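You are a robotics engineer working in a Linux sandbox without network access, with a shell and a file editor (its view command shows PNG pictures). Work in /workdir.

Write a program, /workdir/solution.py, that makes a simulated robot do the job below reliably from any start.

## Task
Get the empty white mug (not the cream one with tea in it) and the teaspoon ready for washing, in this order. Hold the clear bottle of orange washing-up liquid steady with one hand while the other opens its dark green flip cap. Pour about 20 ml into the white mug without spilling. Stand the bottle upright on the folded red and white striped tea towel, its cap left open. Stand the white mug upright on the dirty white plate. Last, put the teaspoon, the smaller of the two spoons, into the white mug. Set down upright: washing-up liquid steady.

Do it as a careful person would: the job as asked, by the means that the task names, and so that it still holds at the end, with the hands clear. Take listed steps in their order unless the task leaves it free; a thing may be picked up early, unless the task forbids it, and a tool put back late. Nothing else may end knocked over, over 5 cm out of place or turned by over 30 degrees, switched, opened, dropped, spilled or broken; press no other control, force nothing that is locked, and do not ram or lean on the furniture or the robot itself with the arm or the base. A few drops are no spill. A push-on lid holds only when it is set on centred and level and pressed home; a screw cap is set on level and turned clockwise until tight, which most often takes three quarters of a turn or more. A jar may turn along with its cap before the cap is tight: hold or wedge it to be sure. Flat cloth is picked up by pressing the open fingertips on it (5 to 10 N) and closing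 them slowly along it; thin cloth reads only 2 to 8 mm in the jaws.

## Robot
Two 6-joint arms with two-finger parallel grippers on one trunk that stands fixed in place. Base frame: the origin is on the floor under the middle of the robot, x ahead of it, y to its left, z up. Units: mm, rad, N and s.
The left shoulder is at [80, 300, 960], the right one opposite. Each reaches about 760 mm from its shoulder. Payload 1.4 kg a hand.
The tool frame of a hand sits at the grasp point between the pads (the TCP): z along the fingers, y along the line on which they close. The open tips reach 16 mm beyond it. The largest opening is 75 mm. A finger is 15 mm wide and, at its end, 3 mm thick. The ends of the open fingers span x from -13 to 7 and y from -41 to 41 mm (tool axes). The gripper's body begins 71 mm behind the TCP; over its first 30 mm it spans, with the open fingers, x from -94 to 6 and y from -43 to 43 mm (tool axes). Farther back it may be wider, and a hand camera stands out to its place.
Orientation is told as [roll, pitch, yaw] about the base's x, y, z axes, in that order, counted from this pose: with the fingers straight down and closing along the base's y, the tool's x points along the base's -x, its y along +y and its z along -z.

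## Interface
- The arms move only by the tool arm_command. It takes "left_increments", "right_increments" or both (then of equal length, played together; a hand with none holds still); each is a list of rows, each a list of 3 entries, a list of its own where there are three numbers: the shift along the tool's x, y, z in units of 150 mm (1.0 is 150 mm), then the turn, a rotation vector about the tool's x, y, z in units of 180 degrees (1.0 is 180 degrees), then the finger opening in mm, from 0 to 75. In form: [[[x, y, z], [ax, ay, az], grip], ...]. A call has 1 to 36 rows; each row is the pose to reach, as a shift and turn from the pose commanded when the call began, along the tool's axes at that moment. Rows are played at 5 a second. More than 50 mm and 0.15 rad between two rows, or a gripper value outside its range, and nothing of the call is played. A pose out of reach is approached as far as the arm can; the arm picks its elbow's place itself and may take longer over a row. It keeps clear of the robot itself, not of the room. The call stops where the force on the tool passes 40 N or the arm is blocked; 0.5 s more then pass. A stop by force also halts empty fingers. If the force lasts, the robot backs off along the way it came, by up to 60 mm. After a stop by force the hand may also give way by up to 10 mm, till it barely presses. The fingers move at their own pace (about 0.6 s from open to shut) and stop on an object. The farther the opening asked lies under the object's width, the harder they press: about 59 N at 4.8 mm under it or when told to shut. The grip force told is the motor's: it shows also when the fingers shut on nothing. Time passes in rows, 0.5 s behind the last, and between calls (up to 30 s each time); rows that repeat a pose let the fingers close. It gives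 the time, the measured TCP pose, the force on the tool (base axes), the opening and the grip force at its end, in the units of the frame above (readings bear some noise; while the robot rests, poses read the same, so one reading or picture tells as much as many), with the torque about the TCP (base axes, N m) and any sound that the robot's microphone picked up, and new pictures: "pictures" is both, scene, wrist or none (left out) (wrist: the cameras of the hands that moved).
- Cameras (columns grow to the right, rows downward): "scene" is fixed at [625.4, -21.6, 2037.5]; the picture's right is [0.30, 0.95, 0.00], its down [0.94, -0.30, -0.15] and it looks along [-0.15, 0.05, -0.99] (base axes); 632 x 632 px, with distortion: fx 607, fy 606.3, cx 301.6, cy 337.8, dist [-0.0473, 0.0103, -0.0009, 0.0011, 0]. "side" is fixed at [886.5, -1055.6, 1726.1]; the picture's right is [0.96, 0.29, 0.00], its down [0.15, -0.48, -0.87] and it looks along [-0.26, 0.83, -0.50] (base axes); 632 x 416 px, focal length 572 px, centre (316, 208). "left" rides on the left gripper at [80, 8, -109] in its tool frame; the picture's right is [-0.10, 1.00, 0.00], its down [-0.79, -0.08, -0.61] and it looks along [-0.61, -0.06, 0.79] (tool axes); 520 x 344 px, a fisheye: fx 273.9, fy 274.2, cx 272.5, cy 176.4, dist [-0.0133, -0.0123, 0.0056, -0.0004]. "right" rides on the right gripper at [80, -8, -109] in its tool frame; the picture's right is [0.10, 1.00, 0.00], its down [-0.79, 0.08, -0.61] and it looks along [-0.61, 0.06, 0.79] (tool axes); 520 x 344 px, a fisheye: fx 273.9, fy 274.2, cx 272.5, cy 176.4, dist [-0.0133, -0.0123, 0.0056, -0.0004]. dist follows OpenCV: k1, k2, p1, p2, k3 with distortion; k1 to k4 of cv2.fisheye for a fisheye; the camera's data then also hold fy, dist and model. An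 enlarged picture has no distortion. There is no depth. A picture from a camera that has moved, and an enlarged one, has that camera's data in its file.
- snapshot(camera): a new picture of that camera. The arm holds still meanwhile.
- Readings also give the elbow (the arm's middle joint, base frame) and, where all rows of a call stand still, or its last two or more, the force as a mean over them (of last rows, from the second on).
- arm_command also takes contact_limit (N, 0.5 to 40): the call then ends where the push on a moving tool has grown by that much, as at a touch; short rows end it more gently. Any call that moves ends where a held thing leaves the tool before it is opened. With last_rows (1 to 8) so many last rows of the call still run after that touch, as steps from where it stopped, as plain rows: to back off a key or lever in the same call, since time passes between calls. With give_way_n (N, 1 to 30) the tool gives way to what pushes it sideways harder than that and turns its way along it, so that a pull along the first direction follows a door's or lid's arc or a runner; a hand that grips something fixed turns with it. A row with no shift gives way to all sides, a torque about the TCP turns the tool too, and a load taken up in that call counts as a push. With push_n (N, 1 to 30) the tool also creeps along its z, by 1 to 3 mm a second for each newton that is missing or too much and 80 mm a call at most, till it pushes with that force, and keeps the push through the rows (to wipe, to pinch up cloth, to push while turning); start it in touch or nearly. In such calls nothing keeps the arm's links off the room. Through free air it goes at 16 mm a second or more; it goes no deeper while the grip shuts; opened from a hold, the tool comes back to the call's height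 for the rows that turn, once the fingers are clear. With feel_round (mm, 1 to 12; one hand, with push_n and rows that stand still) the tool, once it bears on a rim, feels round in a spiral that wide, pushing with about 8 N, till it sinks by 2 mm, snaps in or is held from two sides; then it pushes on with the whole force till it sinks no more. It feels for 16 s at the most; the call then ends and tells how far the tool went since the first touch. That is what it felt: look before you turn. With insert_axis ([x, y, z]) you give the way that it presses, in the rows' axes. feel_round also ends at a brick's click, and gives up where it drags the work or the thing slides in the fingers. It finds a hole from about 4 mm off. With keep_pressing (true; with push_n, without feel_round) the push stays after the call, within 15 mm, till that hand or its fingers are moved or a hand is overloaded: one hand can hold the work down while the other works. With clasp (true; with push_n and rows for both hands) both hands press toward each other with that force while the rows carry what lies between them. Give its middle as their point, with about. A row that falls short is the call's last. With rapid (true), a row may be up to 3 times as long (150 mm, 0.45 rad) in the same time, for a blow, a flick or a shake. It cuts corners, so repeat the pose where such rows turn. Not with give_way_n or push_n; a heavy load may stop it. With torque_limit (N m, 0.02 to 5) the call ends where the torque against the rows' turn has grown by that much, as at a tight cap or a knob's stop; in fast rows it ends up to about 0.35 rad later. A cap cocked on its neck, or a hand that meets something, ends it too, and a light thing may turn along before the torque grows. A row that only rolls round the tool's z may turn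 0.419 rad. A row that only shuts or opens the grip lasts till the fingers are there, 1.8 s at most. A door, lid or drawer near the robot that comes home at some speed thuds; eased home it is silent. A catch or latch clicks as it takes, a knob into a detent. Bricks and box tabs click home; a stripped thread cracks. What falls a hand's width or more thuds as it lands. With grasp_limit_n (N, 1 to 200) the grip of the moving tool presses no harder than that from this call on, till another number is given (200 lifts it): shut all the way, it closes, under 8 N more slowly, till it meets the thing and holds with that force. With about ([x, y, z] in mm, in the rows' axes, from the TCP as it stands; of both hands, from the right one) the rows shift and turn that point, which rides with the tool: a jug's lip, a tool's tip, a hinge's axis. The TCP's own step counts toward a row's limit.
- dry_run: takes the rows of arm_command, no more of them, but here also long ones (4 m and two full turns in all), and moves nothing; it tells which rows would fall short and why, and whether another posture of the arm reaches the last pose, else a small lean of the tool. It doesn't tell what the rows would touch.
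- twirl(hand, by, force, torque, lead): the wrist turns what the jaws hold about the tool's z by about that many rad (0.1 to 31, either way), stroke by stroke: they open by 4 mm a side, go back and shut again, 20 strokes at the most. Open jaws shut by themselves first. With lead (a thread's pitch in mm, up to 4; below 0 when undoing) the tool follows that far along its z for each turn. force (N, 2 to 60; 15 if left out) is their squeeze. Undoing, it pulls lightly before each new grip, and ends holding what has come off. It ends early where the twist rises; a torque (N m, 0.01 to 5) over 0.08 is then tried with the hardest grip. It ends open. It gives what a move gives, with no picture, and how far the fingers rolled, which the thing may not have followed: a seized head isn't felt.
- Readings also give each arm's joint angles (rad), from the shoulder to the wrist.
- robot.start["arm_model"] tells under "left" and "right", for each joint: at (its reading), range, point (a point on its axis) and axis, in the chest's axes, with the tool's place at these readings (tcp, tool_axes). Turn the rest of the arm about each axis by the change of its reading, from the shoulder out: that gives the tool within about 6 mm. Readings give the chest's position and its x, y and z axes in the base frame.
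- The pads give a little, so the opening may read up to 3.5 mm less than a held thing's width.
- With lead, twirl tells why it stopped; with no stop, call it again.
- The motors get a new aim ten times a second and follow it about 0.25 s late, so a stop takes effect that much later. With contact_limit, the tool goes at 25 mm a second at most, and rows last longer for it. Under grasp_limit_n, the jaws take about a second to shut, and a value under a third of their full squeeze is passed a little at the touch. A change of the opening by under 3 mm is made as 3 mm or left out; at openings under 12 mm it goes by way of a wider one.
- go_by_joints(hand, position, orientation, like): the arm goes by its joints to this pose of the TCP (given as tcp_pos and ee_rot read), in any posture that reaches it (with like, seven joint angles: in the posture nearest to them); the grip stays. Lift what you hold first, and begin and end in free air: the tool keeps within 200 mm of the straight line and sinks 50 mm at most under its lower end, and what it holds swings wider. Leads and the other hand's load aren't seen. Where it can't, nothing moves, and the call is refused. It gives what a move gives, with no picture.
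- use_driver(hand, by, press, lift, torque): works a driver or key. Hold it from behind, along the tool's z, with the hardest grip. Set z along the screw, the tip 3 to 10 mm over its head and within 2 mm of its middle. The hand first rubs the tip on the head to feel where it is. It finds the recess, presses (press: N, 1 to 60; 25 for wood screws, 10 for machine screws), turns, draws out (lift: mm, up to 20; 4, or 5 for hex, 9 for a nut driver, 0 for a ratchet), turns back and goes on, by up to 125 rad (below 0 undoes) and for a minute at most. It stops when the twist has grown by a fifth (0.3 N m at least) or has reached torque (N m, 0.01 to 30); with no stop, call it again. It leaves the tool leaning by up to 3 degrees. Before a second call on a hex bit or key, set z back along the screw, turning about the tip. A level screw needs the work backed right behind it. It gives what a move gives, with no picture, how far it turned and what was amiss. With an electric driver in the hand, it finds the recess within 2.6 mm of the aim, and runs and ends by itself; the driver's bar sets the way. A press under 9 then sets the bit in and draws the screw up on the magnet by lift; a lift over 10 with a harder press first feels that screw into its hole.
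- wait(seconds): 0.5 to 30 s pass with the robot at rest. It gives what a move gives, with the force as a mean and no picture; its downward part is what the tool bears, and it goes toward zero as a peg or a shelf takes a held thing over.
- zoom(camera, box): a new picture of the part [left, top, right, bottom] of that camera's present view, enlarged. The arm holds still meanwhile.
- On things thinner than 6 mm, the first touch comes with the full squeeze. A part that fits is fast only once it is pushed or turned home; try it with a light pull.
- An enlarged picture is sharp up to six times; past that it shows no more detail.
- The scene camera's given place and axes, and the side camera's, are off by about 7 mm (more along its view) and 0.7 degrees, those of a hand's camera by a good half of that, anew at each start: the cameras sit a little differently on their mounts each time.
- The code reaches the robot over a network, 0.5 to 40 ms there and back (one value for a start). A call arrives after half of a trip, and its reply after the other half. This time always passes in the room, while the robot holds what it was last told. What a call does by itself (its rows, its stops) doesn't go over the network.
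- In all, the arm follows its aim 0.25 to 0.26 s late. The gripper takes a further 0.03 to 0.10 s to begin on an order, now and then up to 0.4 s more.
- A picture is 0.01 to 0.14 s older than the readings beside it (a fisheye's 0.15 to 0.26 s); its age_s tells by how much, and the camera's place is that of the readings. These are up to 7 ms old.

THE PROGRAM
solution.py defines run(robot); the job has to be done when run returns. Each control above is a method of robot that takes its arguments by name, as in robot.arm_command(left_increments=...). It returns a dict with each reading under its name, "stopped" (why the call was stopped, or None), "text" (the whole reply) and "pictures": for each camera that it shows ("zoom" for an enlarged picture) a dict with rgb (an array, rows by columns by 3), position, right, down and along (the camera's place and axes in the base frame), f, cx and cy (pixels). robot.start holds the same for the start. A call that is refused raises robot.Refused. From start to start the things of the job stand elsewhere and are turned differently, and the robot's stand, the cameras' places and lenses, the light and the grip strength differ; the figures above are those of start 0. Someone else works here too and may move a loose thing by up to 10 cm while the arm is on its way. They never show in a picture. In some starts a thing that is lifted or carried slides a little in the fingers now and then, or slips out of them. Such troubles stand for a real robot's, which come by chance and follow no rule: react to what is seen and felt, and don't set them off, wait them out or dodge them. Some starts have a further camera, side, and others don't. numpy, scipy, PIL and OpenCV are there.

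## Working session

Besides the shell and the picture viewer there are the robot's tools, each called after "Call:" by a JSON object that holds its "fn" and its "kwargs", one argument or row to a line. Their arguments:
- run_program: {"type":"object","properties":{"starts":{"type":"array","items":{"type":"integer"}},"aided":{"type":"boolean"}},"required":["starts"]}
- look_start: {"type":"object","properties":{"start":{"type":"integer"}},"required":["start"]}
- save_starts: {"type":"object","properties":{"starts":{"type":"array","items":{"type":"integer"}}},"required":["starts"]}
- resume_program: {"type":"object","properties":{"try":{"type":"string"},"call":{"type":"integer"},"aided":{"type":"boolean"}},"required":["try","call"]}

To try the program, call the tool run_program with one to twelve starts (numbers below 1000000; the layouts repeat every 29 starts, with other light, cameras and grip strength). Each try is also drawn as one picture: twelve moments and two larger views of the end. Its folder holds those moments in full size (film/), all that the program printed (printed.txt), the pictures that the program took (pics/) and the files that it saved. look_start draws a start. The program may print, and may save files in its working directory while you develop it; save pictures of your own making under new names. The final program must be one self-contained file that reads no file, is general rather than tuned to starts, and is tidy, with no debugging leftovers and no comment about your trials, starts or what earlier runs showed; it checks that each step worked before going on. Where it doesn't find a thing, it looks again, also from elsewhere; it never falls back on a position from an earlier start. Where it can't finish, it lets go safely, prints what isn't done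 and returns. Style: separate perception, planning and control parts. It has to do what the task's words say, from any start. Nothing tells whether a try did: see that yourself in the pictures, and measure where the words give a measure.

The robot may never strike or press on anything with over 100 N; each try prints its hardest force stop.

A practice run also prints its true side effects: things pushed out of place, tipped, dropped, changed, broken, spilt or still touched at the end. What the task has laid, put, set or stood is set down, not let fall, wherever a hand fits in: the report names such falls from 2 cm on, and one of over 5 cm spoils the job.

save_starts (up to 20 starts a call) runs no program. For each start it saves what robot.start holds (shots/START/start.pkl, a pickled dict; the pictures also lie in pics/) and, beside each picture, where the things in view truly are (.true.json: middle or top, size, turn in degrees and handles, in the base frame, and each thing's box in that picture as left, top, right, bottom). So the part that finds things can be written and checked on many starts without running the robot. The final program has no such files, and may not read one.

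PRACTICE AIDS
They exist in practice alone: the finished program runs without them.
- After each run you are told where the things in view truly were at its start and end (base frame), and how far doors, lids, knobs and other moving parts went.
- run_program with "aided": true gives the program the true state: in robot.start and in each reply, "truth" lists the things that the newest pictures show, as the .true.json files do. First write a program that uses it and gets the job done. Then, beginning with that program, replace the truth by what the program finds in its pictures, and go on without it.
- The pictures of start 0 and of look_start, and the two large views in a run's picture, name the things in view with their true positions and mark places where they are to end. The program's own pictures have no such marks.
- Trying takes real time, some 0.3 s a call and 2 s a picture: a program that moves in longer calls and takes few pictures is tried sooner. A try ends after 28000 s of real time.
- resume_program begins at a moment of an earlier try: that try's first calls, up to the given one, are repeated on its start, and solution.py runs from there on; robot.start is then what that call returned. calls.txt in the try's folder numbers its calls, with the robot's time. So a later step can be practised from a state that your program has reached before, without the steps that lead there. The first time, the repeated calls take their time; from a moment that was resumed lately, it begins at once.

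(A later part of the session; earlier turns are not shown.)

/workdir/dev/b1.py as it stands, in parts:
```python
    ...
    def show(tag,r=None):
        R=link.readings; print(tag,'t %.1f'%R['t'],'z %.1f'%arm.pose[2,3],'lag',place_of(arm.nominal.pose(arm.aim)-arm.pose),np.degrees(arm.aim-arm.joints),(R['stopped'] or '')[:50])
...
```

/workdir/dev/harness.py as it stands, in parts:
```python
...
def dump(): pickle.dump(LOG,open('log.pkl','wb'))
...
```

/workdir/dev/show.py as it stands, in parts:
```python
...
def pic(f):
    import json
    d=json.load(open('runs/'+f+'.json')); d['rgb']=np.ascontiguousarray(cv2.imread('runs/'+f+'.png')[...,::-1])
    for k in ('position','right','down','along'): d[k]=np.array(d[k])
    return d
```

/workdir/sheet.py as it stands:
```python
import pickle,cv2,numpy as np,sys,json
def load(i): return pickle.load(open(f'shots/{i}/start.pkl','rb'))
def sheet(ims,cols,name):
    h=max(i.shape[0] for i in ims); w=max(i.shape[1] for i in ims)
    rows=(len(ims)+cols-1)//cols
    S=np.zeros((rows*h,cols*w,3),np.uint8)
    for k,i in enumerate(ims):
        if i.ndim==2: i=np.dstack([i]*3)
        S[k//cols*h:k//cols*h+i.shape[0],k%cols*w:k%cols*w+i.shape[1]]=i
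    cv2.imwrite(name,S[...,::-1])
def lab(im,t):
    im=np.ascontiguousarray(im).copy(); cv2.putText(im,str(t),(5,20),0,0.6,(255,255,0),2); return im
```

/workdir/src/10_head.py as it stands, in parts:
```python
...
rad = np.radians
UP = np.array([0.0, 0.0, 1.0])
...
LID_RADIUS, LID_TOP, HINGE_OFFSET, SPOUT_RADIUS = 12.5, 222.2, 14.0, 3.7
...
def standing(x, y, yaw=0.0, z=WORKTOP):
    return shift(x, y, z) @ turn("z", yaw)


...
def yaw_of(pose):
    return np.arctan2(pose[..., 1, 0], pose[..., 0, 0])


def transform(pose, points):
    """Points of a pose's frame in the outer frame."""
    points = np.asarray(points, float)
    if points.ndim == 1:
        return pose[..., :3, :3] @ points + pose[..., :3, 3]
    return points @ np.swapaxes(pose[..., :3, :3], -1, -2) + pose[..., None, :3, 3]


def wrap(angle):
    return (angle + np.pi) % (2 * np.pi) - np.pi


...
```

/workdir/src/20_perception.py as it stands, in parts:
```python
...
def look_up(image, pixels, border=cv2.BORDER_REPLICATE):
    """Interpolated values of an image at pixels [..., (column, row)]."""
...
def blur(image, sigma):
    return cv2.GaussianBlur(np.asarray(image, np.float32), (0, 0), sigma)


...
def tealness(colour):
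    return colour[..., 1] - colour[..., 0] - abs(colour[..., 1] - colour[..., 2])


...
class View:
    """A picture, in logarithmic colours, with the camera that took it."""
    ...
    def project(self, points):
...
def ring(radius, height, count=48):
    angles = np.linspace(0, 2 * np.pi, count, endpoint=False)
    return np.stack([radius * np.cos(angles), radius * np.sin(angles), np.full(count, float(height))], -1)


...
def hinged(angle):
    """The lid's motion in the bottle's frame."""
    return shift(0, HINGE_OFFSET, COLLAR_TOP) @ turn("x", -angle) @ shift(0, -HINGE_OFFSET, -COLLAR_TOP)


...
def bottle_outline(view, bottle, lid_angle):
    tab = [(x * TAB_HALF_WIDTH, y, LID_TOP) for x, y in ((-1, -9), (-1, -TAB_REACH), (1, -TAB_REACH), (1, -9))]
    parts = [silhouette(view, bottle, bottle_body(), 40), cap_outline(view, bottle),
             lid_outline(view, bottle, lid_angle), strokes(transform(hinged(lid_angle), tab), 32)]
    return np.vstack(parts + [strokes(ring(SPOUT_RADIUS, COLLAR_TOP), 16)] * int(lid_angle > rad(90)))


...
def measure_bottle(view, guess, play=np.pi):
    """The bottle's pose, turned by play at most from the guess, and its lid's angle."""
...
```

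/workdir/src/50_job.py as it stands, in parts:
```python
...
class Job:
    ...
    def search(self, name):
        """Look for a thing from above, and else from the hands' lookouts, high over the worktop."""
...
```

```bash
cd /workdir && cat runs/050_start36/said.txt | cut -c1-170; ls runs/050_start36/pics | wc -l
```

```text
[5 9s] note plate (524,-22,900,0) 0.77  
[5 9s] note towel (770,108,900,70) 0.92  
[6 9s] note bottle (466,171,899,-59) 0.74 lid 0 [ 470  174 1007] y-61.0 t0
[7 9s] note mug (438,301,900,105) 0.90  [437 323 947] y106.0 t0
[8 9s] tint 0.06 n203
[9 9s] note spoon (490,-280,900,-2) 0.70  [ 497 -281  907] y-3.0 t0
[34 60s] gripped right bottle NECK y89 p0 gap 32.1 miss [-1.7 -0.7 -1. ]
[39 64s] lifted bottle w 2.5 z 935.0 gap 32.0
[53 75s] set bottle (478,160,900,-135) miss [6.  0.  1.2]
[59 84s] note bottle (480,163,899,-137) 0.71 lid 0 [ 484  167 1007] y-136.0 t0
[77 112s] gripped right bottle  y41 p0 gap 45.7 miss [ 1.5  0.2 -0.2]
[83 117s] lifted bottle w 2.6 z 930.0 gap 45.7
[96 127s] set bottle (496,142,900,-82) miss [ 2.3  0.7 -4.7]
[100 132s] sight left bottle 0.40 [-4.   0.5  1.5] [ 0.5 -1.3 -0.6] sd [5.7 5.1 4.8] chi 1
[111 150s] pinch 28.7
[118 169s] lid 132
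[122 174s] lifted bottle w 2.7 z 930.0 gap 45.6
[138 186s] set bottle (574,130,900,-177) miss [ 0.3  5.  -4.4]
[144 196s] note bottle (575,131,899,-176) 0.69 lid 132 [ 581  135 1007] y-176.0 t0
[160 218s] gripped left bottle  y2 p0 gap 45.6 miss [ 0.7 -1.2 -0.1]
[165 222s] lifted bottle w 2.5 z 934.0 gap 45.6
[169 224s] confirm mug 96 0.73/0.73
[179 232s] watch 0.47 [-1.5 -0.3  1.2] [-4.  -1.5 -0.1]
[188 244s] tint 1.29 n203
[195 249s] confirm towel 41 0.57/0.48
[206 258s] set bottle (770,108,916,164) miss [ 4.3 -3.   3.7]
[211 266s] note towel (776,114,900,70) 0.81  
[212 266s] note bottle (766,105,916,-15) 0.65 lid 100 [ 773  109 1023] y165.0 t0
[230 296s] gripped left bottle  y-15 p0 gap 45.6 miss [-0.9  1.6  0.2]
[237 301s] lifted bottle w 2.4 z 956.0 gap 45.6
[252 313s] set bottle (472,-176,900,-98) miss [ 3.3 -0.8  2.3]
[256 318s] sight right bottle 0.40 [-1.2 -2.8  1.8] [-0.9 -1.3 -0.6] sd [5.5 5.9 5. ] chi 2
[265 332s] TROUBLE the lid is not to be seen
[272 342s] NOTSEEN bottle (471,-177,900,-103) 0.26 lid 29 [ 478 -175 1007] y83.0 t0
[277 350s] note bottle (470,-174,899,-63) 0.47 lid 59 [ 478 -175 1007] y83.0 t0
[280 354s] NOTSEEN bottle (470,-177,900,-97) 0.29 lid 29 [ 478 -175 1007] y83.0 t0
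[295 379s] sight left bottle 0.33 [-0.2  2.7 -0.6] [-1.5  3.4  2.9] sd [8.7 6.  5.1] chi 4
[298 382s] sight left bottle 0.45 [ 4.1 20.4 -1.5] [ 0.4 -2.5  3.3] sd [5.2 5.3 4.1] chi 21
[305 394s] gripped left bottle  y-73 p5 gap 48.5 miss [0.3 0.5 0.1]
[311 398s] lifted bottle w 2.6 z 930.0 gap 48.5
[320 405s] set bottle (442,-182,900,-93) miss [3.  0.2 1.2]
[324 409s] sight right bottle 0.32 [ -0.4 -10.2  -2.1] [-4.7 -4.8  3.9] sd [4.8 5.8 6. ] chi 15
[335 423s] TROUBLE the lid is not to be seen
[342 433s] note bottle (435,-181,899,53) 0.45 lid 0 [ 440 -182 1007] y55.0 t0
[367 474s] gripped right bottle  y43 p0 gap 46.1 miss [-0.6  1.2  0.4]
[385 507s] pinch 33.0
[391 521s] pinch 28.7
[398 540s] lid 143
[403 545s] lifted bottle w 2.5 z 931.0 gap 45.7
[420 559s] set bottle (568,142,900,17) miss [ 3.  -1.5  0.6]
[426 568s] note bottle (567,138,899,14) 0.64 lid 132 [ 573  141 1007] y15.0 t0
[442 593s] gripped left bottle  y15 p0 gap 45.7 miss [-0.5  0.   0.8]
[447 597s] lifted bottle w 2.4 z 934.0 gap 45.7
[452 601s] confirm towel 38 0.33/0.34
[460 607s] set bottle (768,117,916,-12) miss [ 3.2 -5.   4. ]
[465 616s] note towel (774,108,900,70) 0.81  
[466 616s] note bottle (763,117,916,167) 0.66 lid 100 [ 770  121 1023] y-12.0 t0
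[485 648s] gripped left bottle  y-11 p0 gap 45.6 miss [ 0.1  1.3 -0.2]
[491 653s] lifted bottle w 2.6 z 949.0 gap 45.6
[506 665s] set bottle (448,190,900,140) miss [ 3.1 -0.6 -4.4]
[522 693s] lid 80
[526 700s] sight right bottle 0.40 [3.3 0.2 0.9] [-0.1 -1.2 -1.8] sd [5.  4.5 4.3] chi 2
[539 726s] lid 80
[543 733s] sight right bottle 0.40 [0.9 2.3 1.5] [ 0.2 -0.1 -1.6] sd [5.  4.5 4.3] chi 1
[554 754s] lid 80
[567 777s] lid 80
[571 784s] sight right bottle 0.37 [-3.   0.1 -1.8] [0.1 0.8 0.3] sd [5.  4.5 4.3] chi 1
[579 796s] lid 80
[592 818s] lid 80
[597 827s] note bottle (444,186,899,-40) 0.62 lid 132 [ 448  190 1007] y-40.0 t0
[619 858s] gripped left bottle  y-40 p0 gap 45.6 miss [-0.7 -0.1  1.6]
[623 861s] lifted bottle w 2.5 z 935.0 gap 45.6
[633 869s] confirm towel 42 0.55/0.47
[640 875s] set bottle (771,108,916,-15) miss [ 0.9 -0.3  5.9]
[645 884s] note towel (778,114,900,70) 0.79  
[646 884s] note bottle (768,113,915,-14) 0.64 lid 132 [ 776  118 1023] y-16.0 t0
[659 904s] gripped left mug  y-45 p39 gap 7.1 miss [-1.2 -0.4  0.8]
[663 907s] lifted mug w 2.2 z 935.0 gap 7.1
[671 913s] confirm plate 66 0.85/0.86
[677 918s] set mug (524,-22,906,104) miss [-4.4  2.4  4.1]
[683 926s] note mug (522,-12,905,106) 0.87  [523   6 954] y107.0 t0
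[699 944s] gripped right spoon  y-3 p52 gap 6.6 miss [-4.6 -2.7  6.6]
[700 946s] lifted spoon w 0.0 z 928.0 gap 6.6
[703 952s] confirm mug 52 0.65/0.73
[712 965s] mouth change 0.509
[712 965s] cpu 84
282
```

```bash
cd /workdir && cat dev/show.py; cat dev/t_lid4.py; ls runs/050_start36/pics | grep -E 'zoom.png' | tr '\n' ' '; grep -n zoom runs/050_start36/calls.txt | head -40 | cut -c1-150
```

```text
import sys,glob
for f in ('10_head','20_perception'): exec(open(f'src/{f}.py').read())
from sheet import *
def logs(pats):
    out=[]
    for p in pats:
        for f in sorted(glob.glob(f'runs/{p}*/log.pkl')):
            out+=[dict(L,run=f.split('/')[1].replace('_start','/')) for L in pickle.load(open(f,'rb'))]
    return out
def draw(L,found=None,outline=None,text=None,size=316,rad_=None):
    v=View(L['picture'],L['camera']); o=L['outline']; c=transform(L['pose'],o.mean((0,1))); h=rad_ or min(v.size[1]/2,max(30*v.scale(c),0.8*np.ptp(v.project(transform(L['pose'],o[:,0])),axis=0).max()))
    u=v.project(c); k=size/(2*h); M=np.array([[k,0,size/2-k*u[0]],[0,k,size/2-k*u[1]]]); im=cv2.warpAffine(L['picture']['rgb'],M,(size,size),flags=cv2.INTER_CUBIC); im=np.uint8(255*(im/255.)**.7)
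    for P,oo,col in ((L['pose'],o,(255,0,255)),(L['found'] if found is None else found,o if outline is None else outline,(0,255,0))):
        for p in v.project(transform(P,oo[::2,0])): cv2.circle(im,tuple(np.int32(M@[*p,1]+.5)),1,col,-1)
    return lab(im,text or '%s c%d %.2f'%(L['run'],L['call'],L['score']))
if __name__=='__main__':
    Ls=[L for L in logs(sys.argv[2:]) if sys.argv[1] in ('all',L['name'])]
    sheet([draw(L) for L in Ls[:20]],5,'view/a.png')
def pic(f):
    import json
    d=json.load(open('runs/'+f+'.json')); d['rgb']=np.ascontiguousarray(cv2.imread('runs/'+f+'.png')[...,::-1])
    for k in ('position','right','down','along'): d[k]=np.array(d[k])
    return d
exec(open('dev/show.py').read().split("if __name__")[0]); exec(open('dev/show.py').read().split("'view/a.png')")[1])
S={k.replace('_start','/').replace('/pics/',':').replace('_zoom',''):(k,g) for k,g,_ in pickle.load(open('dev/lidset.pkl','rb'))}
_max=max; keep=[]
def max(x,*a,**k):
    if isinstance(x,list) and x and isinstance(x[0],Sighting): keep[:]=x
    return _max(x,*a,**k)
for name,(k,g) in list(S.items())[int(sys.argv[1])::2]:
    p=pic(k); v=View(p); G=standing(*g); G=v.fit(cap_outline(v,G),G,spread(14)).pose
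    s=measure_bottle(v,G); alt=[x.score for x in keep if abs(x.lid-s.lid)>rad(35) or abs(wrap(yaw_of(x.pose)-yaw_of(s.pose)))>.5]
    print('%s %d %.2f/%.2f'%(name,np.degrees(s.lid)+.1,s.score,_max(alt)))
007_zoom.png 008_zoom.png 009_zoom.png 010_zoom.png 029_zoom.png 040_zoom.png 072_zoom.png 073_zoom.png 074_zoom.png 075_zoom.png 124_zoom.png 128_zoom.png 142_zoom.png 171_zoom.png 172_zoom.png 173_zoom.png 174_zoom.png 208_zoom.png 218_zoom.png 243_zoom.png 244_zoom.png 245_zoom.png 293_zoom.png 300_zoom.png 306_zoom.png 307_zoom.png 312_zoom.png 314_zoom.png 315_zoom.png 316_zoom.png 317_zoom.png 365_zoom.png 374_zoom.png 380_zoom.png 381_zoom.png 382_zoom.png 383_zoom.png 415_zoom.png 421_zoom.png 441_zoom.png 470_zoom.png 471_zoom.png 472_zoom.png 511_zoom.png 512_zoom.png 513_zoom.png 560_zoom.png 569_zoom.png 576_zoom.png 587_zoom.png 594_zoom.png 602_zoom.png 610_zoom.png 616_zoom.png 623_zoom.png 628_zoom.png 636_zoom.png 642_zoom.png 647_zoom.png 648_zoom.png 649_zoom.png 696_zoom.png 697_zoom.png 698_zoom.png 732_zoom.png 733_zoom.png 734_zoom.png 735_zoom.png 760_zoom.png 761_zoom.png 762_zoom.png 6:6 10.0 s zoom
7:7 11.7 s zoom
8:8 11.8 s zoom
9:9 14.0 s zoom
24:24 38.5 s zoom
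32:32 55.3 s zoom
59:59 84.4 s zoom
60:60 85.8 s zoom
61:61 85.9 s zoom
62:62 86.0 s zoom
103:103 135.0 s zoom
107:107 140.8 s zoom
118:118 169.3 s zoom
144:144 196.9 s zoom
145:145 198.3 s zoom
146:146 198.5 s zoom
147:147 198.5 s zoom
179:179 231.6 s zoom
188:188 243.6 s zoom
212:212 267.4 s zoom
213:213 268.9 s zoom
214:214 269.0 s zoom
259:259 321.3 s zoom
265:265 331.8 s zoom
271:271 342.8 s zoom
272:272 344.3 s zoom
277:277 350.1 s zoom
279:279 353.7 s zoom
280:280 355.3 s zoom
281:281 356.7 s zoom
282:282 356.9 s zoom
327:327 412.5 s zoom
335:335 423.1 s zoom
341:341 433.6 s zoom
342:342 435.0 s zoom
343:343 436.4 s zoom
344:344 436.5 s zoom
374:374 482.9 s zoom
380:380 494.3 s zoom
398:398 539.7 s zoom
```

```bash
cd /workdir && export PYTHONPATH=$PYTHONPATH:.:dev && cat > dev/t_l5.py <<'E'
exec(open('dev/show.py').read().split("if __name__")[0]); exec(open('dev/show.py').read().split("'view/a.png')")[1])
_max=max; keep=[]
def max(x,*a,**k):
    if isinstance(x,list) and x and isinstance(x[0],Sighting): keep[:]=x
    return _max(x,*a,**k)
ims=[]
for k,g in (('243',(766,105,rad(165),916)),('511',(763,117,rad(-12),916)),('696',(768,113,rad(-14),916))):
    p=pic(f'050_start36/pics/{k}_zoom'); v=View(p); G=standing(*g)
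    s=measure_bottle(v,G); print([(int(np.degrees(x.lid)),int(np.degrees(yaw_of(x.pose))),round(x.score,2)) for x in keep])
    s2=measure_bottle(v,G,rad(16)); print([(int(np.degrees(x.lid)),int(np.degrees(yaw_of(x.pose))),round(x.score,2)) for x in keep])
    for x in (None,s,s2):
        im=np.uint8(255*(p['rgb']/255.)**.7).copy()
        if x:
            for q in v.project(transform(x.pose,bottle_outline(v,x.pose,x.lid)[:,0])): cv2.circle(im,tuple(np.int32(q)),1,(255,0,255),-1)
        u=np.int32(v.project(transform(G,200*UP))); h=130
        im=cv2.warpAffine(im,np.array([[1.5,0,200-1.5*u[0]],[0,1.5,200-1.5*u[1]]]),(400,400))
        ims.append(im)
sheet(ims,3,'view/a.png')
E
python3 dev/t_l5.py
```

```text
[(0, 164, 0.47), (0, -15, 0.45), (14, -14, 0.49), (14, 164, 0.47), (29, -15, 0.43), (45, -14, 0.45), (59, -14, 0.46), (80, -14, 0.46), (100, -14, 0.66), (119, -15, 0.55), (132, 163, 0.63), (143, 164, 0.62)]
[(0, 164, 0.47), (14, 164, 0.47), (29, 164, 0.41), (45, 164, 0.42), (59, 164, 0.41), (80, 164, 0.41), (100, 164, 0.47), (119, 165, 0.52), (132, 163, 0.63), (143, 164, 0.62)]
[(0, -12, 0.48), (0, 167, 0.47), (14, -11, 0.51), (14, 167, 0.49), (29, 168, 0.43), (45, 167, 0.48), (59, 167, 0.46), (80, 167, 0.5), (100, 167, 0.66), (119, 167, 0.52), (132, -10, 0.63), (143, -12, 0.62)]
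[(0, -12, 0.48), (14, -11, 0.51), (29, -12, 0.42), (45, -12, 0.45), (59, -12, 0.42), (80, -11, 0.43), (100, -10, 0.48), (119, -12, 0.5), (132, -10, 0.63), (143, -12, 0.62)]
[(0, -15, 0.48), (0, 164, 0.45), (14, 163, 0.49), (14, -14, 0.49), (29, 164, 0.44), (45, 164, 0.46), (59, 165, 0.47), (80, 164, 0.48), (100, 161, 0.62), (119, 163, 0.55), (132, -14, 0.64), (143, -16, 0.6)]
[(0, -15, 0.48), (14, -14, 0.49), (29, -15, 0.43), (45, -14, 0.43), (59, -15, 0.43), (80, -17, 0.46), (100, -14, 0.47), (119, -15, 0.5), (132, -14, 0.64), (143, -16, 0.6)]
```

View /workdir/view/a.png

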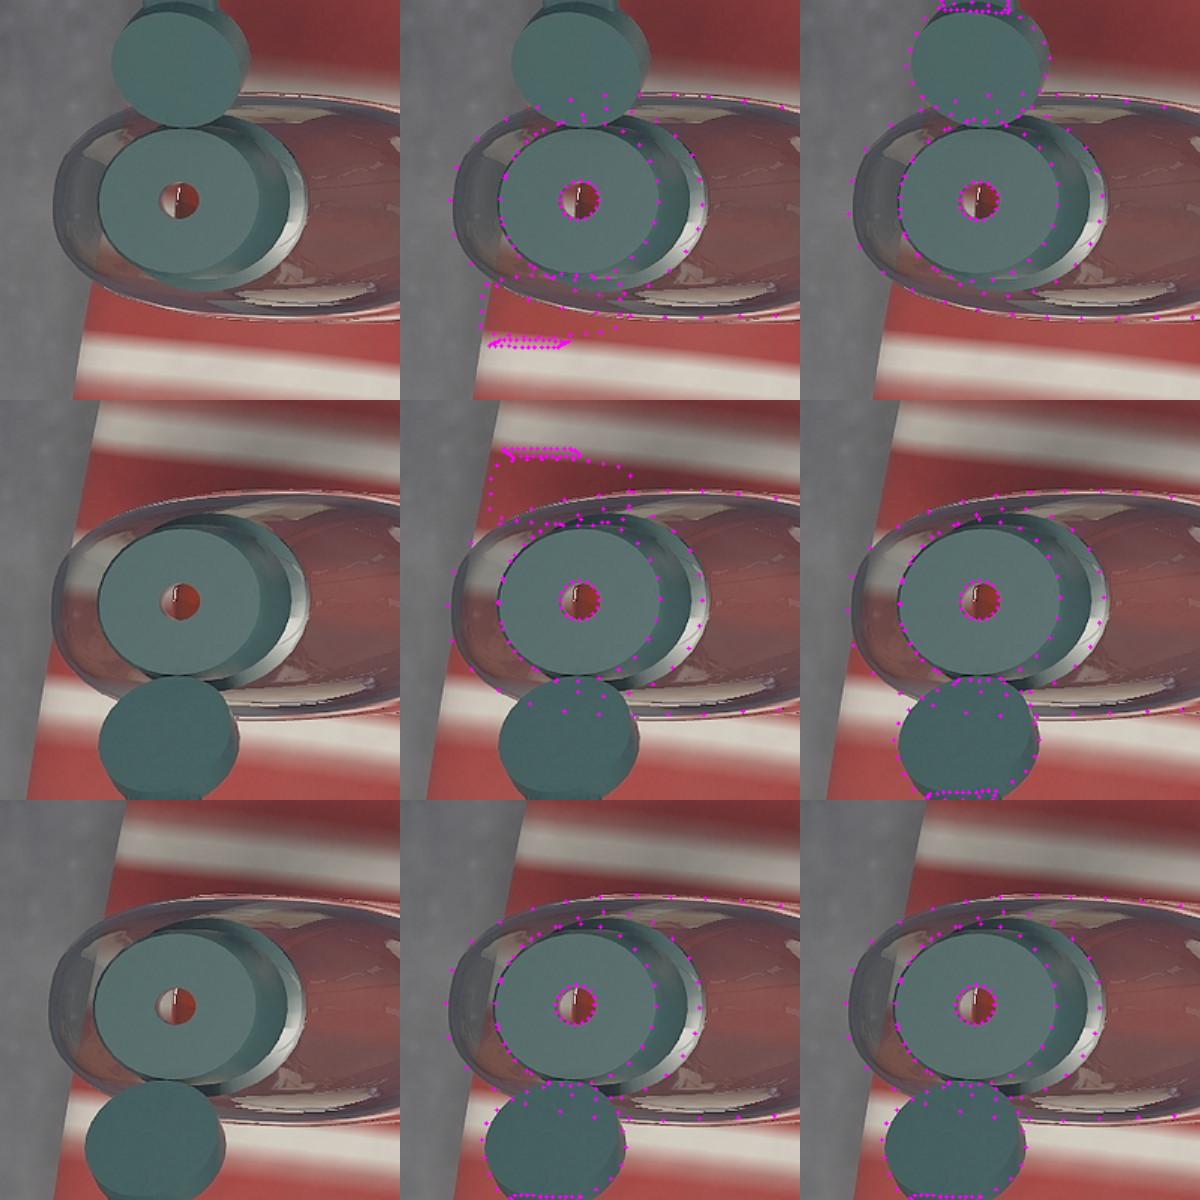

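```bash
cd /workdir && export PYTHONPATH=$PYTHONPATH:.:dev && cat > dev/t_l6.py <<'E'
exec(open('dev/show.py').read().split("if __name__")[0]); exec(open('dev/show.py').read().split("'view/a.png')")[1])
import re,os,json
_max=max; keep=[]
def max(x,*a,**k):
    if isinstance(x,list) and x and isinstance(x[0],Sighting): keep[:]=x
    return _max(x,*a,**k)
# all scene zooms centred on a bottle noted in said.txt
jobs=[]
for d in sorted(glob.glob('runs/048_*')+glob.glob('runs/050_*')):
    zc=[int(l.split(':')[0]) for l in open(d+'/calls.txt') if re.search(r' s zoom',l)]
    zp=sorted(f[:-4] for f in glob.glob(d+'/pics/*_zoom.png'))
    if len(zc)!=len(zp): print(d,len(zc),len(zp)); continue
    for l in open(d+'/said.txt'):
        m=re.match(r'\[(\d+) \d+s\] (note|NOTSEEN) bottle \((-?\d+),(-?\d+),(\d+),(-?\d+)\) ([\d.]+) lid (\d+) .* y(-?[\d.]+) t',l)
        if m and int(m[1]) in zc: jobs.append((zp[zc.index(int(m[1]))][5:],[int(m[3]),int(m[4]),rad(int(m[6])),916 if int(m[5])>908 else 900],float(m[9])))
for k,g,_ in pickle.load(open('dev/lidset.pkl','rb')): jobs.append((k,g,None))
out=[]
for k,g,ty in jobs[int(sys.argv[1])::2]:
    v=View(pic(k)); measure_bottle(v,standing(*g)); out.append((k,g,ty,[(x.pose,x.lid,x.score) for x in keep]))
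pickle.dump(out,open('dev/l6_%s.pkl'%sys.argv[1],'wb')); print(len(out))
E
(timeout 560 python3 dev/t_l6.py 0 & timeout 560 python3 dev/t_l6.py 1; wait)
```

```text
Traceback (most recent call last):
  File "/workdir/dev/t_l6.py", line 10, in <module>
    zc=[int(l.split(':')[0]) for l in open(d+'/calls.txt') if re.search(r' s zoom',l)]
        ~~~^^^^^^^^^^^^^^^^^
ValueError: invalid literal for int() with base 10: '6 10.6 s zoom\n'
Traceback (most recent call last):
  File "/workdir/dev/t_l6.py", line 10, in <module>
    zc=[int(l.split(':')[0]) for l in open(d+'/calls.txt') if re.search(r' s zoom',l)]
        ~~~^^^^^^^^^^^^^^^^^
ValueError: invalid literal for int() with base 10: '6 10.6 s zoom\n'
```

```bash
cd /workdir && export PYTHONPATH=$PYTHONPATH:.:dev && sed -i "s/l.split(':')\[0\]/l.split()[0]/" dev/t_l6.py && (timeout 560 python3 dev/t_l6.py 0 & timeout 560 python3 dev/t_l6.py 1; wait)
```

```text
Traceback (most recent call last):
  File "/workdir/dev/t_l6.py", line 13, in <module>
    for l in open(d+'/said.txt'):
             ~~~~^^^^^^^^^^^^^^^
FileNotFoundError: [Errno 2] No such file or directory: 'runs/048_start0/said.txt'
Traceback (most recent call last):
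  File "/workdir/dev/t_l6.py", line 13, in <module>
    for l in open(d+'/said.txt'):
             ~~~~^^^^^^^^^^^^^^^
FileNotFoundError: [Errno 2] No such file or directory: 'runs/048_start0/said.txt'
```

```bash
cd /workdir && export PYTHONPATH=$PYTHONPATH:.:dev && sed -i "s#open(d+'/said.txt')#open(d+('/said.txt' if os.path.exists(d+'/said.txt') else '/printed.txt'))#" dev/t_l6.py && (timeout 560 python3 dev/t_l6.py 0 & timeout 560 python3 dev/t_l6.py 1; wait)
```

```text
119
118
```

```bash
cd /workdir && export PYTHONPATH=$PYTHONPATH:.:dev && cat > dev/t_l7.py <<'E'
exec(open('dev/show.py').read().split("if __name__")[0]); exec(open('dev/show.py').read().split("'view/a.png')")[1])
D=pickle.load(open('dev/l6_0.pkl','rb'))+pickle.load(open('dev/l6_1.pkl','rb'))
rows=[]
for k,g,ty,H in D:
    v=View(pic(k)); teal=blur(tealness(v.colour),2)
    def share(p,lid,th):
        pts=np.vstack([ring(8,LID_TOP-4,12),[(x,-13.5,LID_TOP-1) for x in (-3,0,3)]])
        return np.mean(look_up(teal,v.project(transform(p@hinged(lid),pts)))>th)
    def pick(sc):
        i=int(np.argmax(sc)); p,l,_=H[i]
        alt=max([s for s,(q,m,_) in zip(sc,H) if abs(m-l)>rad(35) or abs(wrap(yaw_of(q)-yaw_of(p)))>.5]); return i,sc[i],sc[i]-alt
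    a=pick([h[2] for h in H]); sh=[share(p,l,.08) for p,l,_ in H]; b=pick([h[2]-.3*(1-s) for h,s in zip(H,sh)])
    f=lambda r:'%d/%d %.2f m%.2f sh%.2f'%(np.degrees(H[r[0]][1])+.1,np.degrees(yaw_of(H[r[0]][0])),r[1],r[2],sh[r[0]])
    rows.append((a[2],b[2],sh[a[0]]))
    if a[0]!=b[0] or b[2]<.06 or sh[b[0]]<.9: print(k.replace('_start','/').replace('/pics/',':')[:-5],ty,f(a),'|',f(b))
print(np.percentile(rows,[0,2,5,10,25,50],axis=0).round(2))
E
python3 dev/t_l7.py
```

```text
048/0:007 -101.0 0/-101 0.72 m0.14 sh0.67 | 0/-101 0.62 m0.10 sh0.67
048/1:068 8.0 0/7 0.72 m0.15 sh0.80 | 0/7 0.66 m0.15 sh0.80
048/10:007 -16.0 0/-15 0.62 m0.09 sh0.47 | 0/-15 0.46 m0.02 sh0.47
048/13:007 71.0 0/69 0.58 m0.10 sh0.27 | 0/69 0.36 m0.07 sh0.27
048/18:055 -16.0 0/-18 0.75 m0.17 sh0.73 | 0/-18 0.67 m0.12 sh0.73
048/3:138 163.0 0/-16 0.00 m0.00 sh0.00 | 0/-16 -0.30 m0.00 sh0.00
048/4:057 1.0 0/0 0.59 m0.14 sh0.80 | 0/0 0.53 m0.13 sh0.80
048/5:007 39.0 0/39 0.75 m0.17 sh0.60 | 0/39 0.63 m0.13 sh0.60
050/31:007 75.0 0/73 0.74 m0.15 sh0.80 | 0/73 0.68 m0.11 sh0.80
050/36:007 -61.0 0/-61 0.73 m0.16 sh0.53 | 0/-61 0.59 m0.14 sh0.53
050/36:307 83.0 0/-95 0.27 m0.02 sh0.87 | 0/-95 0.23 m0.03 sh0.87
050/36:315 83.0 0/-96 0.26 m0.01 sh0.87 | 0/-96 0.22 m0.05 sh0.87
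050/37:007 -30.0 0/-29 0.66 m0.13 sh0.67 | 0/-29 0.56 m0.10 sh0.67
050/38:008 26.0 0/26 0.59 m0.09 sh0.73 | 0/26 0.51 m0.07 sh0.73
050/48:007 38.0 0/36 0.76 m0.17 sh0.47 | 0/36 0.60 m0.13 sh0.47
050/58:007 -101.0 0/-101 0.70 m0.14 sh0.67 | 0/-101 0.60 m0.14 sh0.67
050/59:051 39.0 0/32 0.64 m0.11 sh0.53 | 0/32 0.50 m0.05 sh0.53
050/9:070 113.0 0/112 0.58 m0.14 sh0.80 | 0/112 0.52 m0.14 sh0.80
020/14:116 None 15/-136 0.20 m0.00 sh0.93 | 120/166 0.19 m0.01 sh1.00
023/1:007 None 0/34 0.69 m0.12 sh0.80 | 0/34 0.63 m0.12 sh0.80
023/5:007 None 0/39 0.74 m0.17 sh0.60 | 0/39 0.62 m0.11 sh0.60
024/10:007 None 0/-15 0.60 m0.10 sh0.47 | 0/-15 0.44 m0.02 sh0.47
024/14:007 None 0/-133 0.72 m0.14 sh0.80 | 0/-133 0.66 m0.14 sh0.80
024/17:007 None 0/40 0.66 m0.14 sh0.40 | 0/40 0.48 m0.13 sh0.40
024/19:007 None 0/38 0.68 m0.15 sh0.60 | 0/38 0.56 m0.11 sh0.60
025/14:007 None 0/-133 0.72 m0.12 sh0.80 | 0/-133 0.66 m0.11 sh0.80
025/9:007 None 0/24 0.58 m0.11 sh0.80 | 0/24 0.52 m0.10 sh0.80
026/14:007 None 0/-133 0.72 m0.12 sh0.80 | 0/-133 0.66 m0.11 sh0.80
026/9:007 None 0/24 0.58 m0.11 sh0.80 | 0/24 0.52 m0.10 sh0.80
028/13:007 None 0/69 0.58 m0.09 sh0.27 | 0/69 0.36 m0.09 sh0.27
028/13:061 None 0/69 0.58 m0.09 sh0.27 | 0/69 0.36 m0.08 sh0.27
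028/13:090 None 0/69 0.58 m0.08 sh0.27 | 0/69 0.36 m0.08 sh0.27
028/13:118 None 0/69 0.58 m0.09 sh0.27 | 0/69 0.36 m0.08 sh0.27
028/13:145 None 0/69 0.58 m0.09 sh0.27 | 0/69 0.36 m0.08 sh0.27
028/14:022 None 0/-133 0.71 m0.11 sh0.80 | 0/-133 0.65 m0.10 sh0.80
028/14:052 None 0/-133 0.72 m0.12 sh0.80 | 0/-133 0.66 m0.10 sh0.80
028/14:108 None 0/-133 0.73 m0.12 sh0.80 | 0/-133 0.67 m0.10 sh0.80
028/17:007 None 0/40 0.67 m0.14 sh0.40 | 0/40 0.49 m0.13 sh0.40
028/5:007 None 0/39 0.75 m0.17 sh0.60 | 0/39 0.63 m0.13 sh0.60
029/13:007 None 0/69 0.58 m0.09 sh0.27 | 0/69 0.36 m0.09 sh0.27
029/18:007 None 0/-13 0.72 m0.13 sh0.73 | 0/-13 0.64 m0.13 sh0.73
029/18:077 None 100/70 0.20 m0.01 sh0.00 | 15/46 0.19 m0.00 sh1.00
029/7:061 None 0/-127 0.60 m0.11 sh0.80 | 0/-127 0.54 m0.11 sh0.80
030/13:007 None 0/69 0.58 m0.09 sh0.27 | 0/69 0.36 m0.09 sh0.27
030/7:007 None 0/-60 0.64 m0.13 sh0.80 | 0/-60 0.58 m0.15 sh0.80
030/7:100 None 0/-125 0.60 m0.10 sh0.80 | 0/-125 0.54 m0.12 sh0.80
031/7:059 None 0/-127 0.61 m0.13 sh0.80 | 0/-127 0.55 m0.15 sh0.80
035/13:007 None 0/69 0.58 m0.09 sh0.27 | 0/69 0.36 m0.09 sh0.27
035/2:007 None 0/75 0.71 m0.15 sh0.67 | 0/75 0.61 m0.14 sh0.67
036/13:007 None 0/69 0.58 m0.09 sh0.27 | 0/69 0.36 m0.09 sh0.27
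036/2:007 None 0/75 0.71 m0.15 sh0.67 | 0/75 0.61 m0.14 sh0.67
037/13:007 None 0/69 0.58 m0.09 sh0.27 | 0/69 0.36 m0.09 sh0.27
037/2:007 None 0/76 0.71 m0.15 sh0.67 | 0/76 0.61 m0.14 sh0.67
038/1:059 None 0/-1 0.70 m0.16 sh0.87 | 0/-1 0.66 m0.18 sh0.87
038/8:007 None 0/-31 0.63 m0.10 sh0.87 | 0/-31 0.59 m0.12 sh0.87
038/9:007 None 0/24 0.58 m0.10 sh0.80 | 0/24 0.52 m0.10 sh0.80
039/5:007 None 0/39 0.75 m0.17 sh0.60 | 0/39 0.63 m0.13 sh0.60
039/5:080 None 0/101 0.62 m0.11 sh0.53 | 0/101 0.48 m0.07 sh0.53
039/6:007 None 0/-11 0.71 m0.18 sh0.60 | 0/-11 0.59 m0.18 sh0.60
039/9:007 None 0/24 0.58 m0.10 sh0.80 | 0/24 0.52 m0.09 sh0.80
048/0:065 -128.0 0/-127 0.68 m0.15 sh0.67 | 0/-127 0.58 m0.12 sh0.67
048/1:007 33.0 0/34 0.70 m0.11 sh0.80 | 0/34 0.64 m0.11 sh0.80
048/10:059 2.0 0/0 0.61 m0.12 sh0.53 | 0/0 0.47 m0.09 sh0.53
048/11:007 35.0 0/35 0.56 m0.13 sh0.73 | 0/35 0.48 m0.13 sh0.73
048/12:007 15.0 0/13 0.59 m0.12 sh0.73 | 0/13 0.51 m0.12 sh0.73
048/13:068 145.0 0/143 0.58 m0.15 sh0.33 | 0/143 0.38 m0.11 sh0.33
048/16:007 -107.0 0/-107 0.65 m0.11 sh0.27 | 0/-107 0.43 m0.07 sh0.27
048/18:007 -11.0 0/-13 0.73 m0.18 sh0.73 | 0/-13 0.65 m0.16 sh0.73
048/3:007 148.0 0/149 0.68 m0.14 sh0.33 | 0/149 0.48 m0.10 sh0.33
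048/4:007 2.0 0/1 0.61 m0.15 sh0.87 | 0/1 0.57 m0.15 sh0.87
048/4:129 110.0 0/111 0.60 m0.11 sh0.87 | 0/111 0.56 m0.15 sh0.87
048/5:067 122.0 0/123 0.72 m0.14 sh0.67 | 0/123 0.62 m0.14 sh0.67
048/6:007 -10.0 0/-11 0.71 m0.18 sh0.60 | 0/-11 0.59 m0.18 sh0.60
050/36:072 -136.0 0/-137 0.71 m0.12 sh0.47 | 0/-137 0.55 m0.09 sh0.47
050/36:243 165.0 100/-14 0.66 m0.02 sh0.00 | 132/163 0.63 m0.14 sh1.00
050/36:312 83.0 0/-97 0.44 m0.01 sh0.20 | 45/71 0.35 m0.15 sh1.00
050/36:381 55.0 0/53 0.44 m0.07 sh0.93 | 0/53 0.42 m0.05 sh0.93
050/36:511 -12.0 100/167 0.66 m0.04 sh0.00 | 132/-10 0.62 m0.12 sh1.00
050/38:070 113.0 0/114 0.66 m0.11 sh0.87 | 0/114 0.62 m0.16 sh0.87
050/44:007 -1.0 0/0 0.70 m0.13 sh0.47 | 0/0 0.54 m0.05 sh0.47
050/58:064 -148.0 0/-151 0.64 m0.12 sh0.73 | 0/-151 0.56 m0.12 sh0.73
050/59:007 33.0 0/32 0.66 m0.14 sh0.60 | 0/32 0.54 m0.12 sh0.60
050/59:109 113.0 0/112 0.63 m0.11 sh0.53 | 0/112 0.49 m0.06 sh0.53
050/62:007 2.0 0/1 0.69 m0.12 sh0.47 | 0/1 0.53 m0.10 sh0.47
050/72:007 -134.0 0/-134 0.61 m0.11 sh0.40 | 0/-134 0.43 m0.09 sh0.40
050/75:007 41.0 0/42 0.68 m0.16 sh0.40 | 0/42 0.50 m0.12 sh0.40
050/9:008 26.0 0/24 0.58 m0.09 sh0.80 | 0/24 0.52 m0.07 sh0.80
023/0:007 None 0/-100 0.72 m0.15 sh0.67 | 0/-100 0.62 m0.11 sh0.67
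023/3:007 None 0/149 0.69 m0.15 sh0.33 | 0/149 0.49 m0.11 sh0.33
023/8:007 None 0/-31 0.61 m0.10 sh0.87 | 0/-31 0.57 m0.12 sh0.87
024/13:007 None 0/70 0.58 m0.09 sh0.27 | 0/70 0.36 m0.09 sh0.27
024/15:007 None 0/0 0.65 m0.16 sh0.53 | 0/0 0.51 m0.16 sh0.53
024/18:007 None 0/-13 0.73 m0.17 sh0.73 | 0/-13 0.65 m0.15 sh0.73
025/0:007 None 0/-100 0.71 m0.14 sh0.67 | 0/-100 0.61 m0.10 sh0.67
025/4:007 None 0/1 0.60 m0.14 sh0.87 | 0/1 0.56 m0.15 sh0.87
026/0:007 None 0/-100 0.71 m0.14 sh0.67 | 0/-100 0.61 m0.10 sh0.67
026/4:007 None 0/1 0.60 m0.14 sh0.87 | 0/1 0.56 m0.15 sh0.87
027/14:007 None 0/-133 0.72 m0.13 sh0.80 | 0/-133 0.66 m0.11 sh0.80
027/14:081 None 30/-136 0.19 m0.02 sh1.00 | 30/-136 0.19 m0.03 sh1.00
028/13:055 None 0/69 0.58 m0.09 sh0.27 | 0/69 0.36 m0.08 sh0.27
028/13:076 None 0/69 0.58 m0.08 sh0.27 | 0/69 0.36 m0.09 sh0.27
028/13:104 None 0/69 0.58 m0.08 sh0.27 | 0/69 0.36 m0.08 sh0.27
028/13:132 None 0/69 0.58 m0.08 sh0.27 | 0/69 0.36 m0.09 sh0.27
028/14:007 None 0/-133 0.72 m0.13 sh0.80 | 0/-133 0.66 m0.11 sh0.80
028/14:037 None 0/-133 0.71 m0.12 sh0.80 | 0/-133 0.65 m0.10 sh0.80
028/14:067 None 0/-134 0.71 m0.11 sh0.80 | 0/-134 0.65 m0.09 sh0.80
028/14:140 None 0/-133 0.72 m0.12 sh0.80 | 0/-133 0.66 m0.10 sh0.80
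028/17:050 None 0/40 0.67 m0.14 sh0.40 | 0/40 0.49 m0.13 sh0.40
028/5:055 None 0/39 0.74 m0.17 sh0.60 | 0/39 0.62 m0.10 sh0.60
029/7:007 None 0/-60 0.64 m0.13 sh0.80 | 0/-60 0.58 m0.15 sh0.80
029/7:090 None 0/-128 0.61 m0.12 sh0.80 | 0/-128 0.55 m0.12 sh0.80
030/13:058 None 0/139 0.59 m0.15 sh0.33 | 0/139 0.39 m0.11 sh0.33
030/13:171 None 60/-156 0.23 m0.01 sh0.40 | 100/-171 0.15 m0.11 sh0.93
030/2:007 None 0/75 0.71 m0.15 sh0.67 | 0/75 0.61 m0.14 sh0.67
030/2:082 None 15/74 0.21 m0.01 sh0.80 | 100/165 0.19 m0.03 sh1.00
030/3:080 None 0/125 0.64 m0.12 sh0.33 | 0/125 0.44 m0.06 sh0.33
030/7:061 None 0/-124 0.59 m0.10 sh0.80 | 0/-124 0.53 m0.10 sh0.80
031/7:007 None 0/-60 0.64 m0.13 sh0.80 | 0/-60 0.58 m0.16 sh0.80
035/17:007 None 0/40 0.67 m0.14 sh0.40 | 0/40 0.49 m0.13 sh0.40
035/5:007 None 0/39 0.75 m0.17 sh0.60 | 0/39 0.63 m0.13 sh0.60
036/17:007 None 0/40 0.67 m0.14 sh0.40 | 0/40 0.49 m0.13 sh0.40
036/5:007 None 0/39 0.75 m0.17 sh0.60 | 0/39 0.63 m0.13 sh0.60
037/17:007 None 0/40 0.67 m0.14 sh0.40 | 0/40 0.49 m0.13 sh0.40
038/0:007 None 0/-100 0.72 m0.14 sh0.67 | 0/-100 0.62 m0.10 sh0.67
038/1:007 None 0/34 0.70 m0.11 sh0.80 | 0/34 0.64 m0.11 sh0.80
038/1:119 None 0/-83 0.71 m0.12 sh0.67 | 0/-83 0.61 m0.10 sh0.67
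038/4:007 None 0/1 0.61 m0.15 sh0.87 | 0/1 0.57 m0.15 sh0.87
038/6:007 None 0/-11 0.71 m0.18 sh0.60 | 0/-11 0.59 m0.18 sh0.60
038/9:055 None 0/110 0.56 m0.11 sh0.80 | 0/110 0.50 m0.09 sh0.80
039/0:007 None 0/-100 0.72 m0.14 sh0.67 | 0/-100 0.62 m0.10 sh0.67
039/2:007 None 0/76 0.71 m0.15 sh0.67 | 0/76 0.61 m0.14 sh0.67
039/5:079 None 15/97 0.61 m0.10 sh0.53 | 15/97 0.47 m0.06 sh0.53
[[0.   0.   0.  ]
 [0.01 0.03 0.25]
 [0.03 0.06 0.27]
 [0.06 0.08 0.33]
 [0.09 0.1  0.6 ]
 [0.12 0.13 0.87]]
```

```bash
cd /workdir && export PYTHONPATH=$PYTHONPATH:.:dev && cat > dev/t_l8.py <<'E'
exec(open('dev/show.py').read().split("if __name__")[0]); exec(open('dev/show.py').read().split("'view/a.png')")[1])
D=pickle.load(open('dev/l6_0.pkl','rb'))+pickle.load(open('dev/l6_1.pkl','rb'))
ims=[]
for k,g,ty,H in D:
    if max(h[2] for h in H)>.5: continue
    p=pic(k); v=View(p); G=standing(*g); s=measure_bottle(v,G)
    im=np.uint8(255*(p['rgb']/255.)**.7).copy()
    for q in v.project(transform(s.pose,bottle_outline(v,s.pose,s.lid)[:,0])): cv2.circle(im,tuple(np.int32(q)),1,(255,0,255),-1)
    u=np.int32(v.project(transform(G,200*UP)))
    ims.append(lab(cv2.warpAffine(im,np.array([[.8,0,150-.8*u[0]],[0,.8,150-.8*u[1]]]),(300,300)),k.replace('_start','/').replace('/pics/',':')[:-5]+' %d %.2f'%(np.degrees(s.lid),s.score)))
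sheet(ims,4,'view/a.png')
E
python3 dev/t_l8.py
```

```text
(no output)
```

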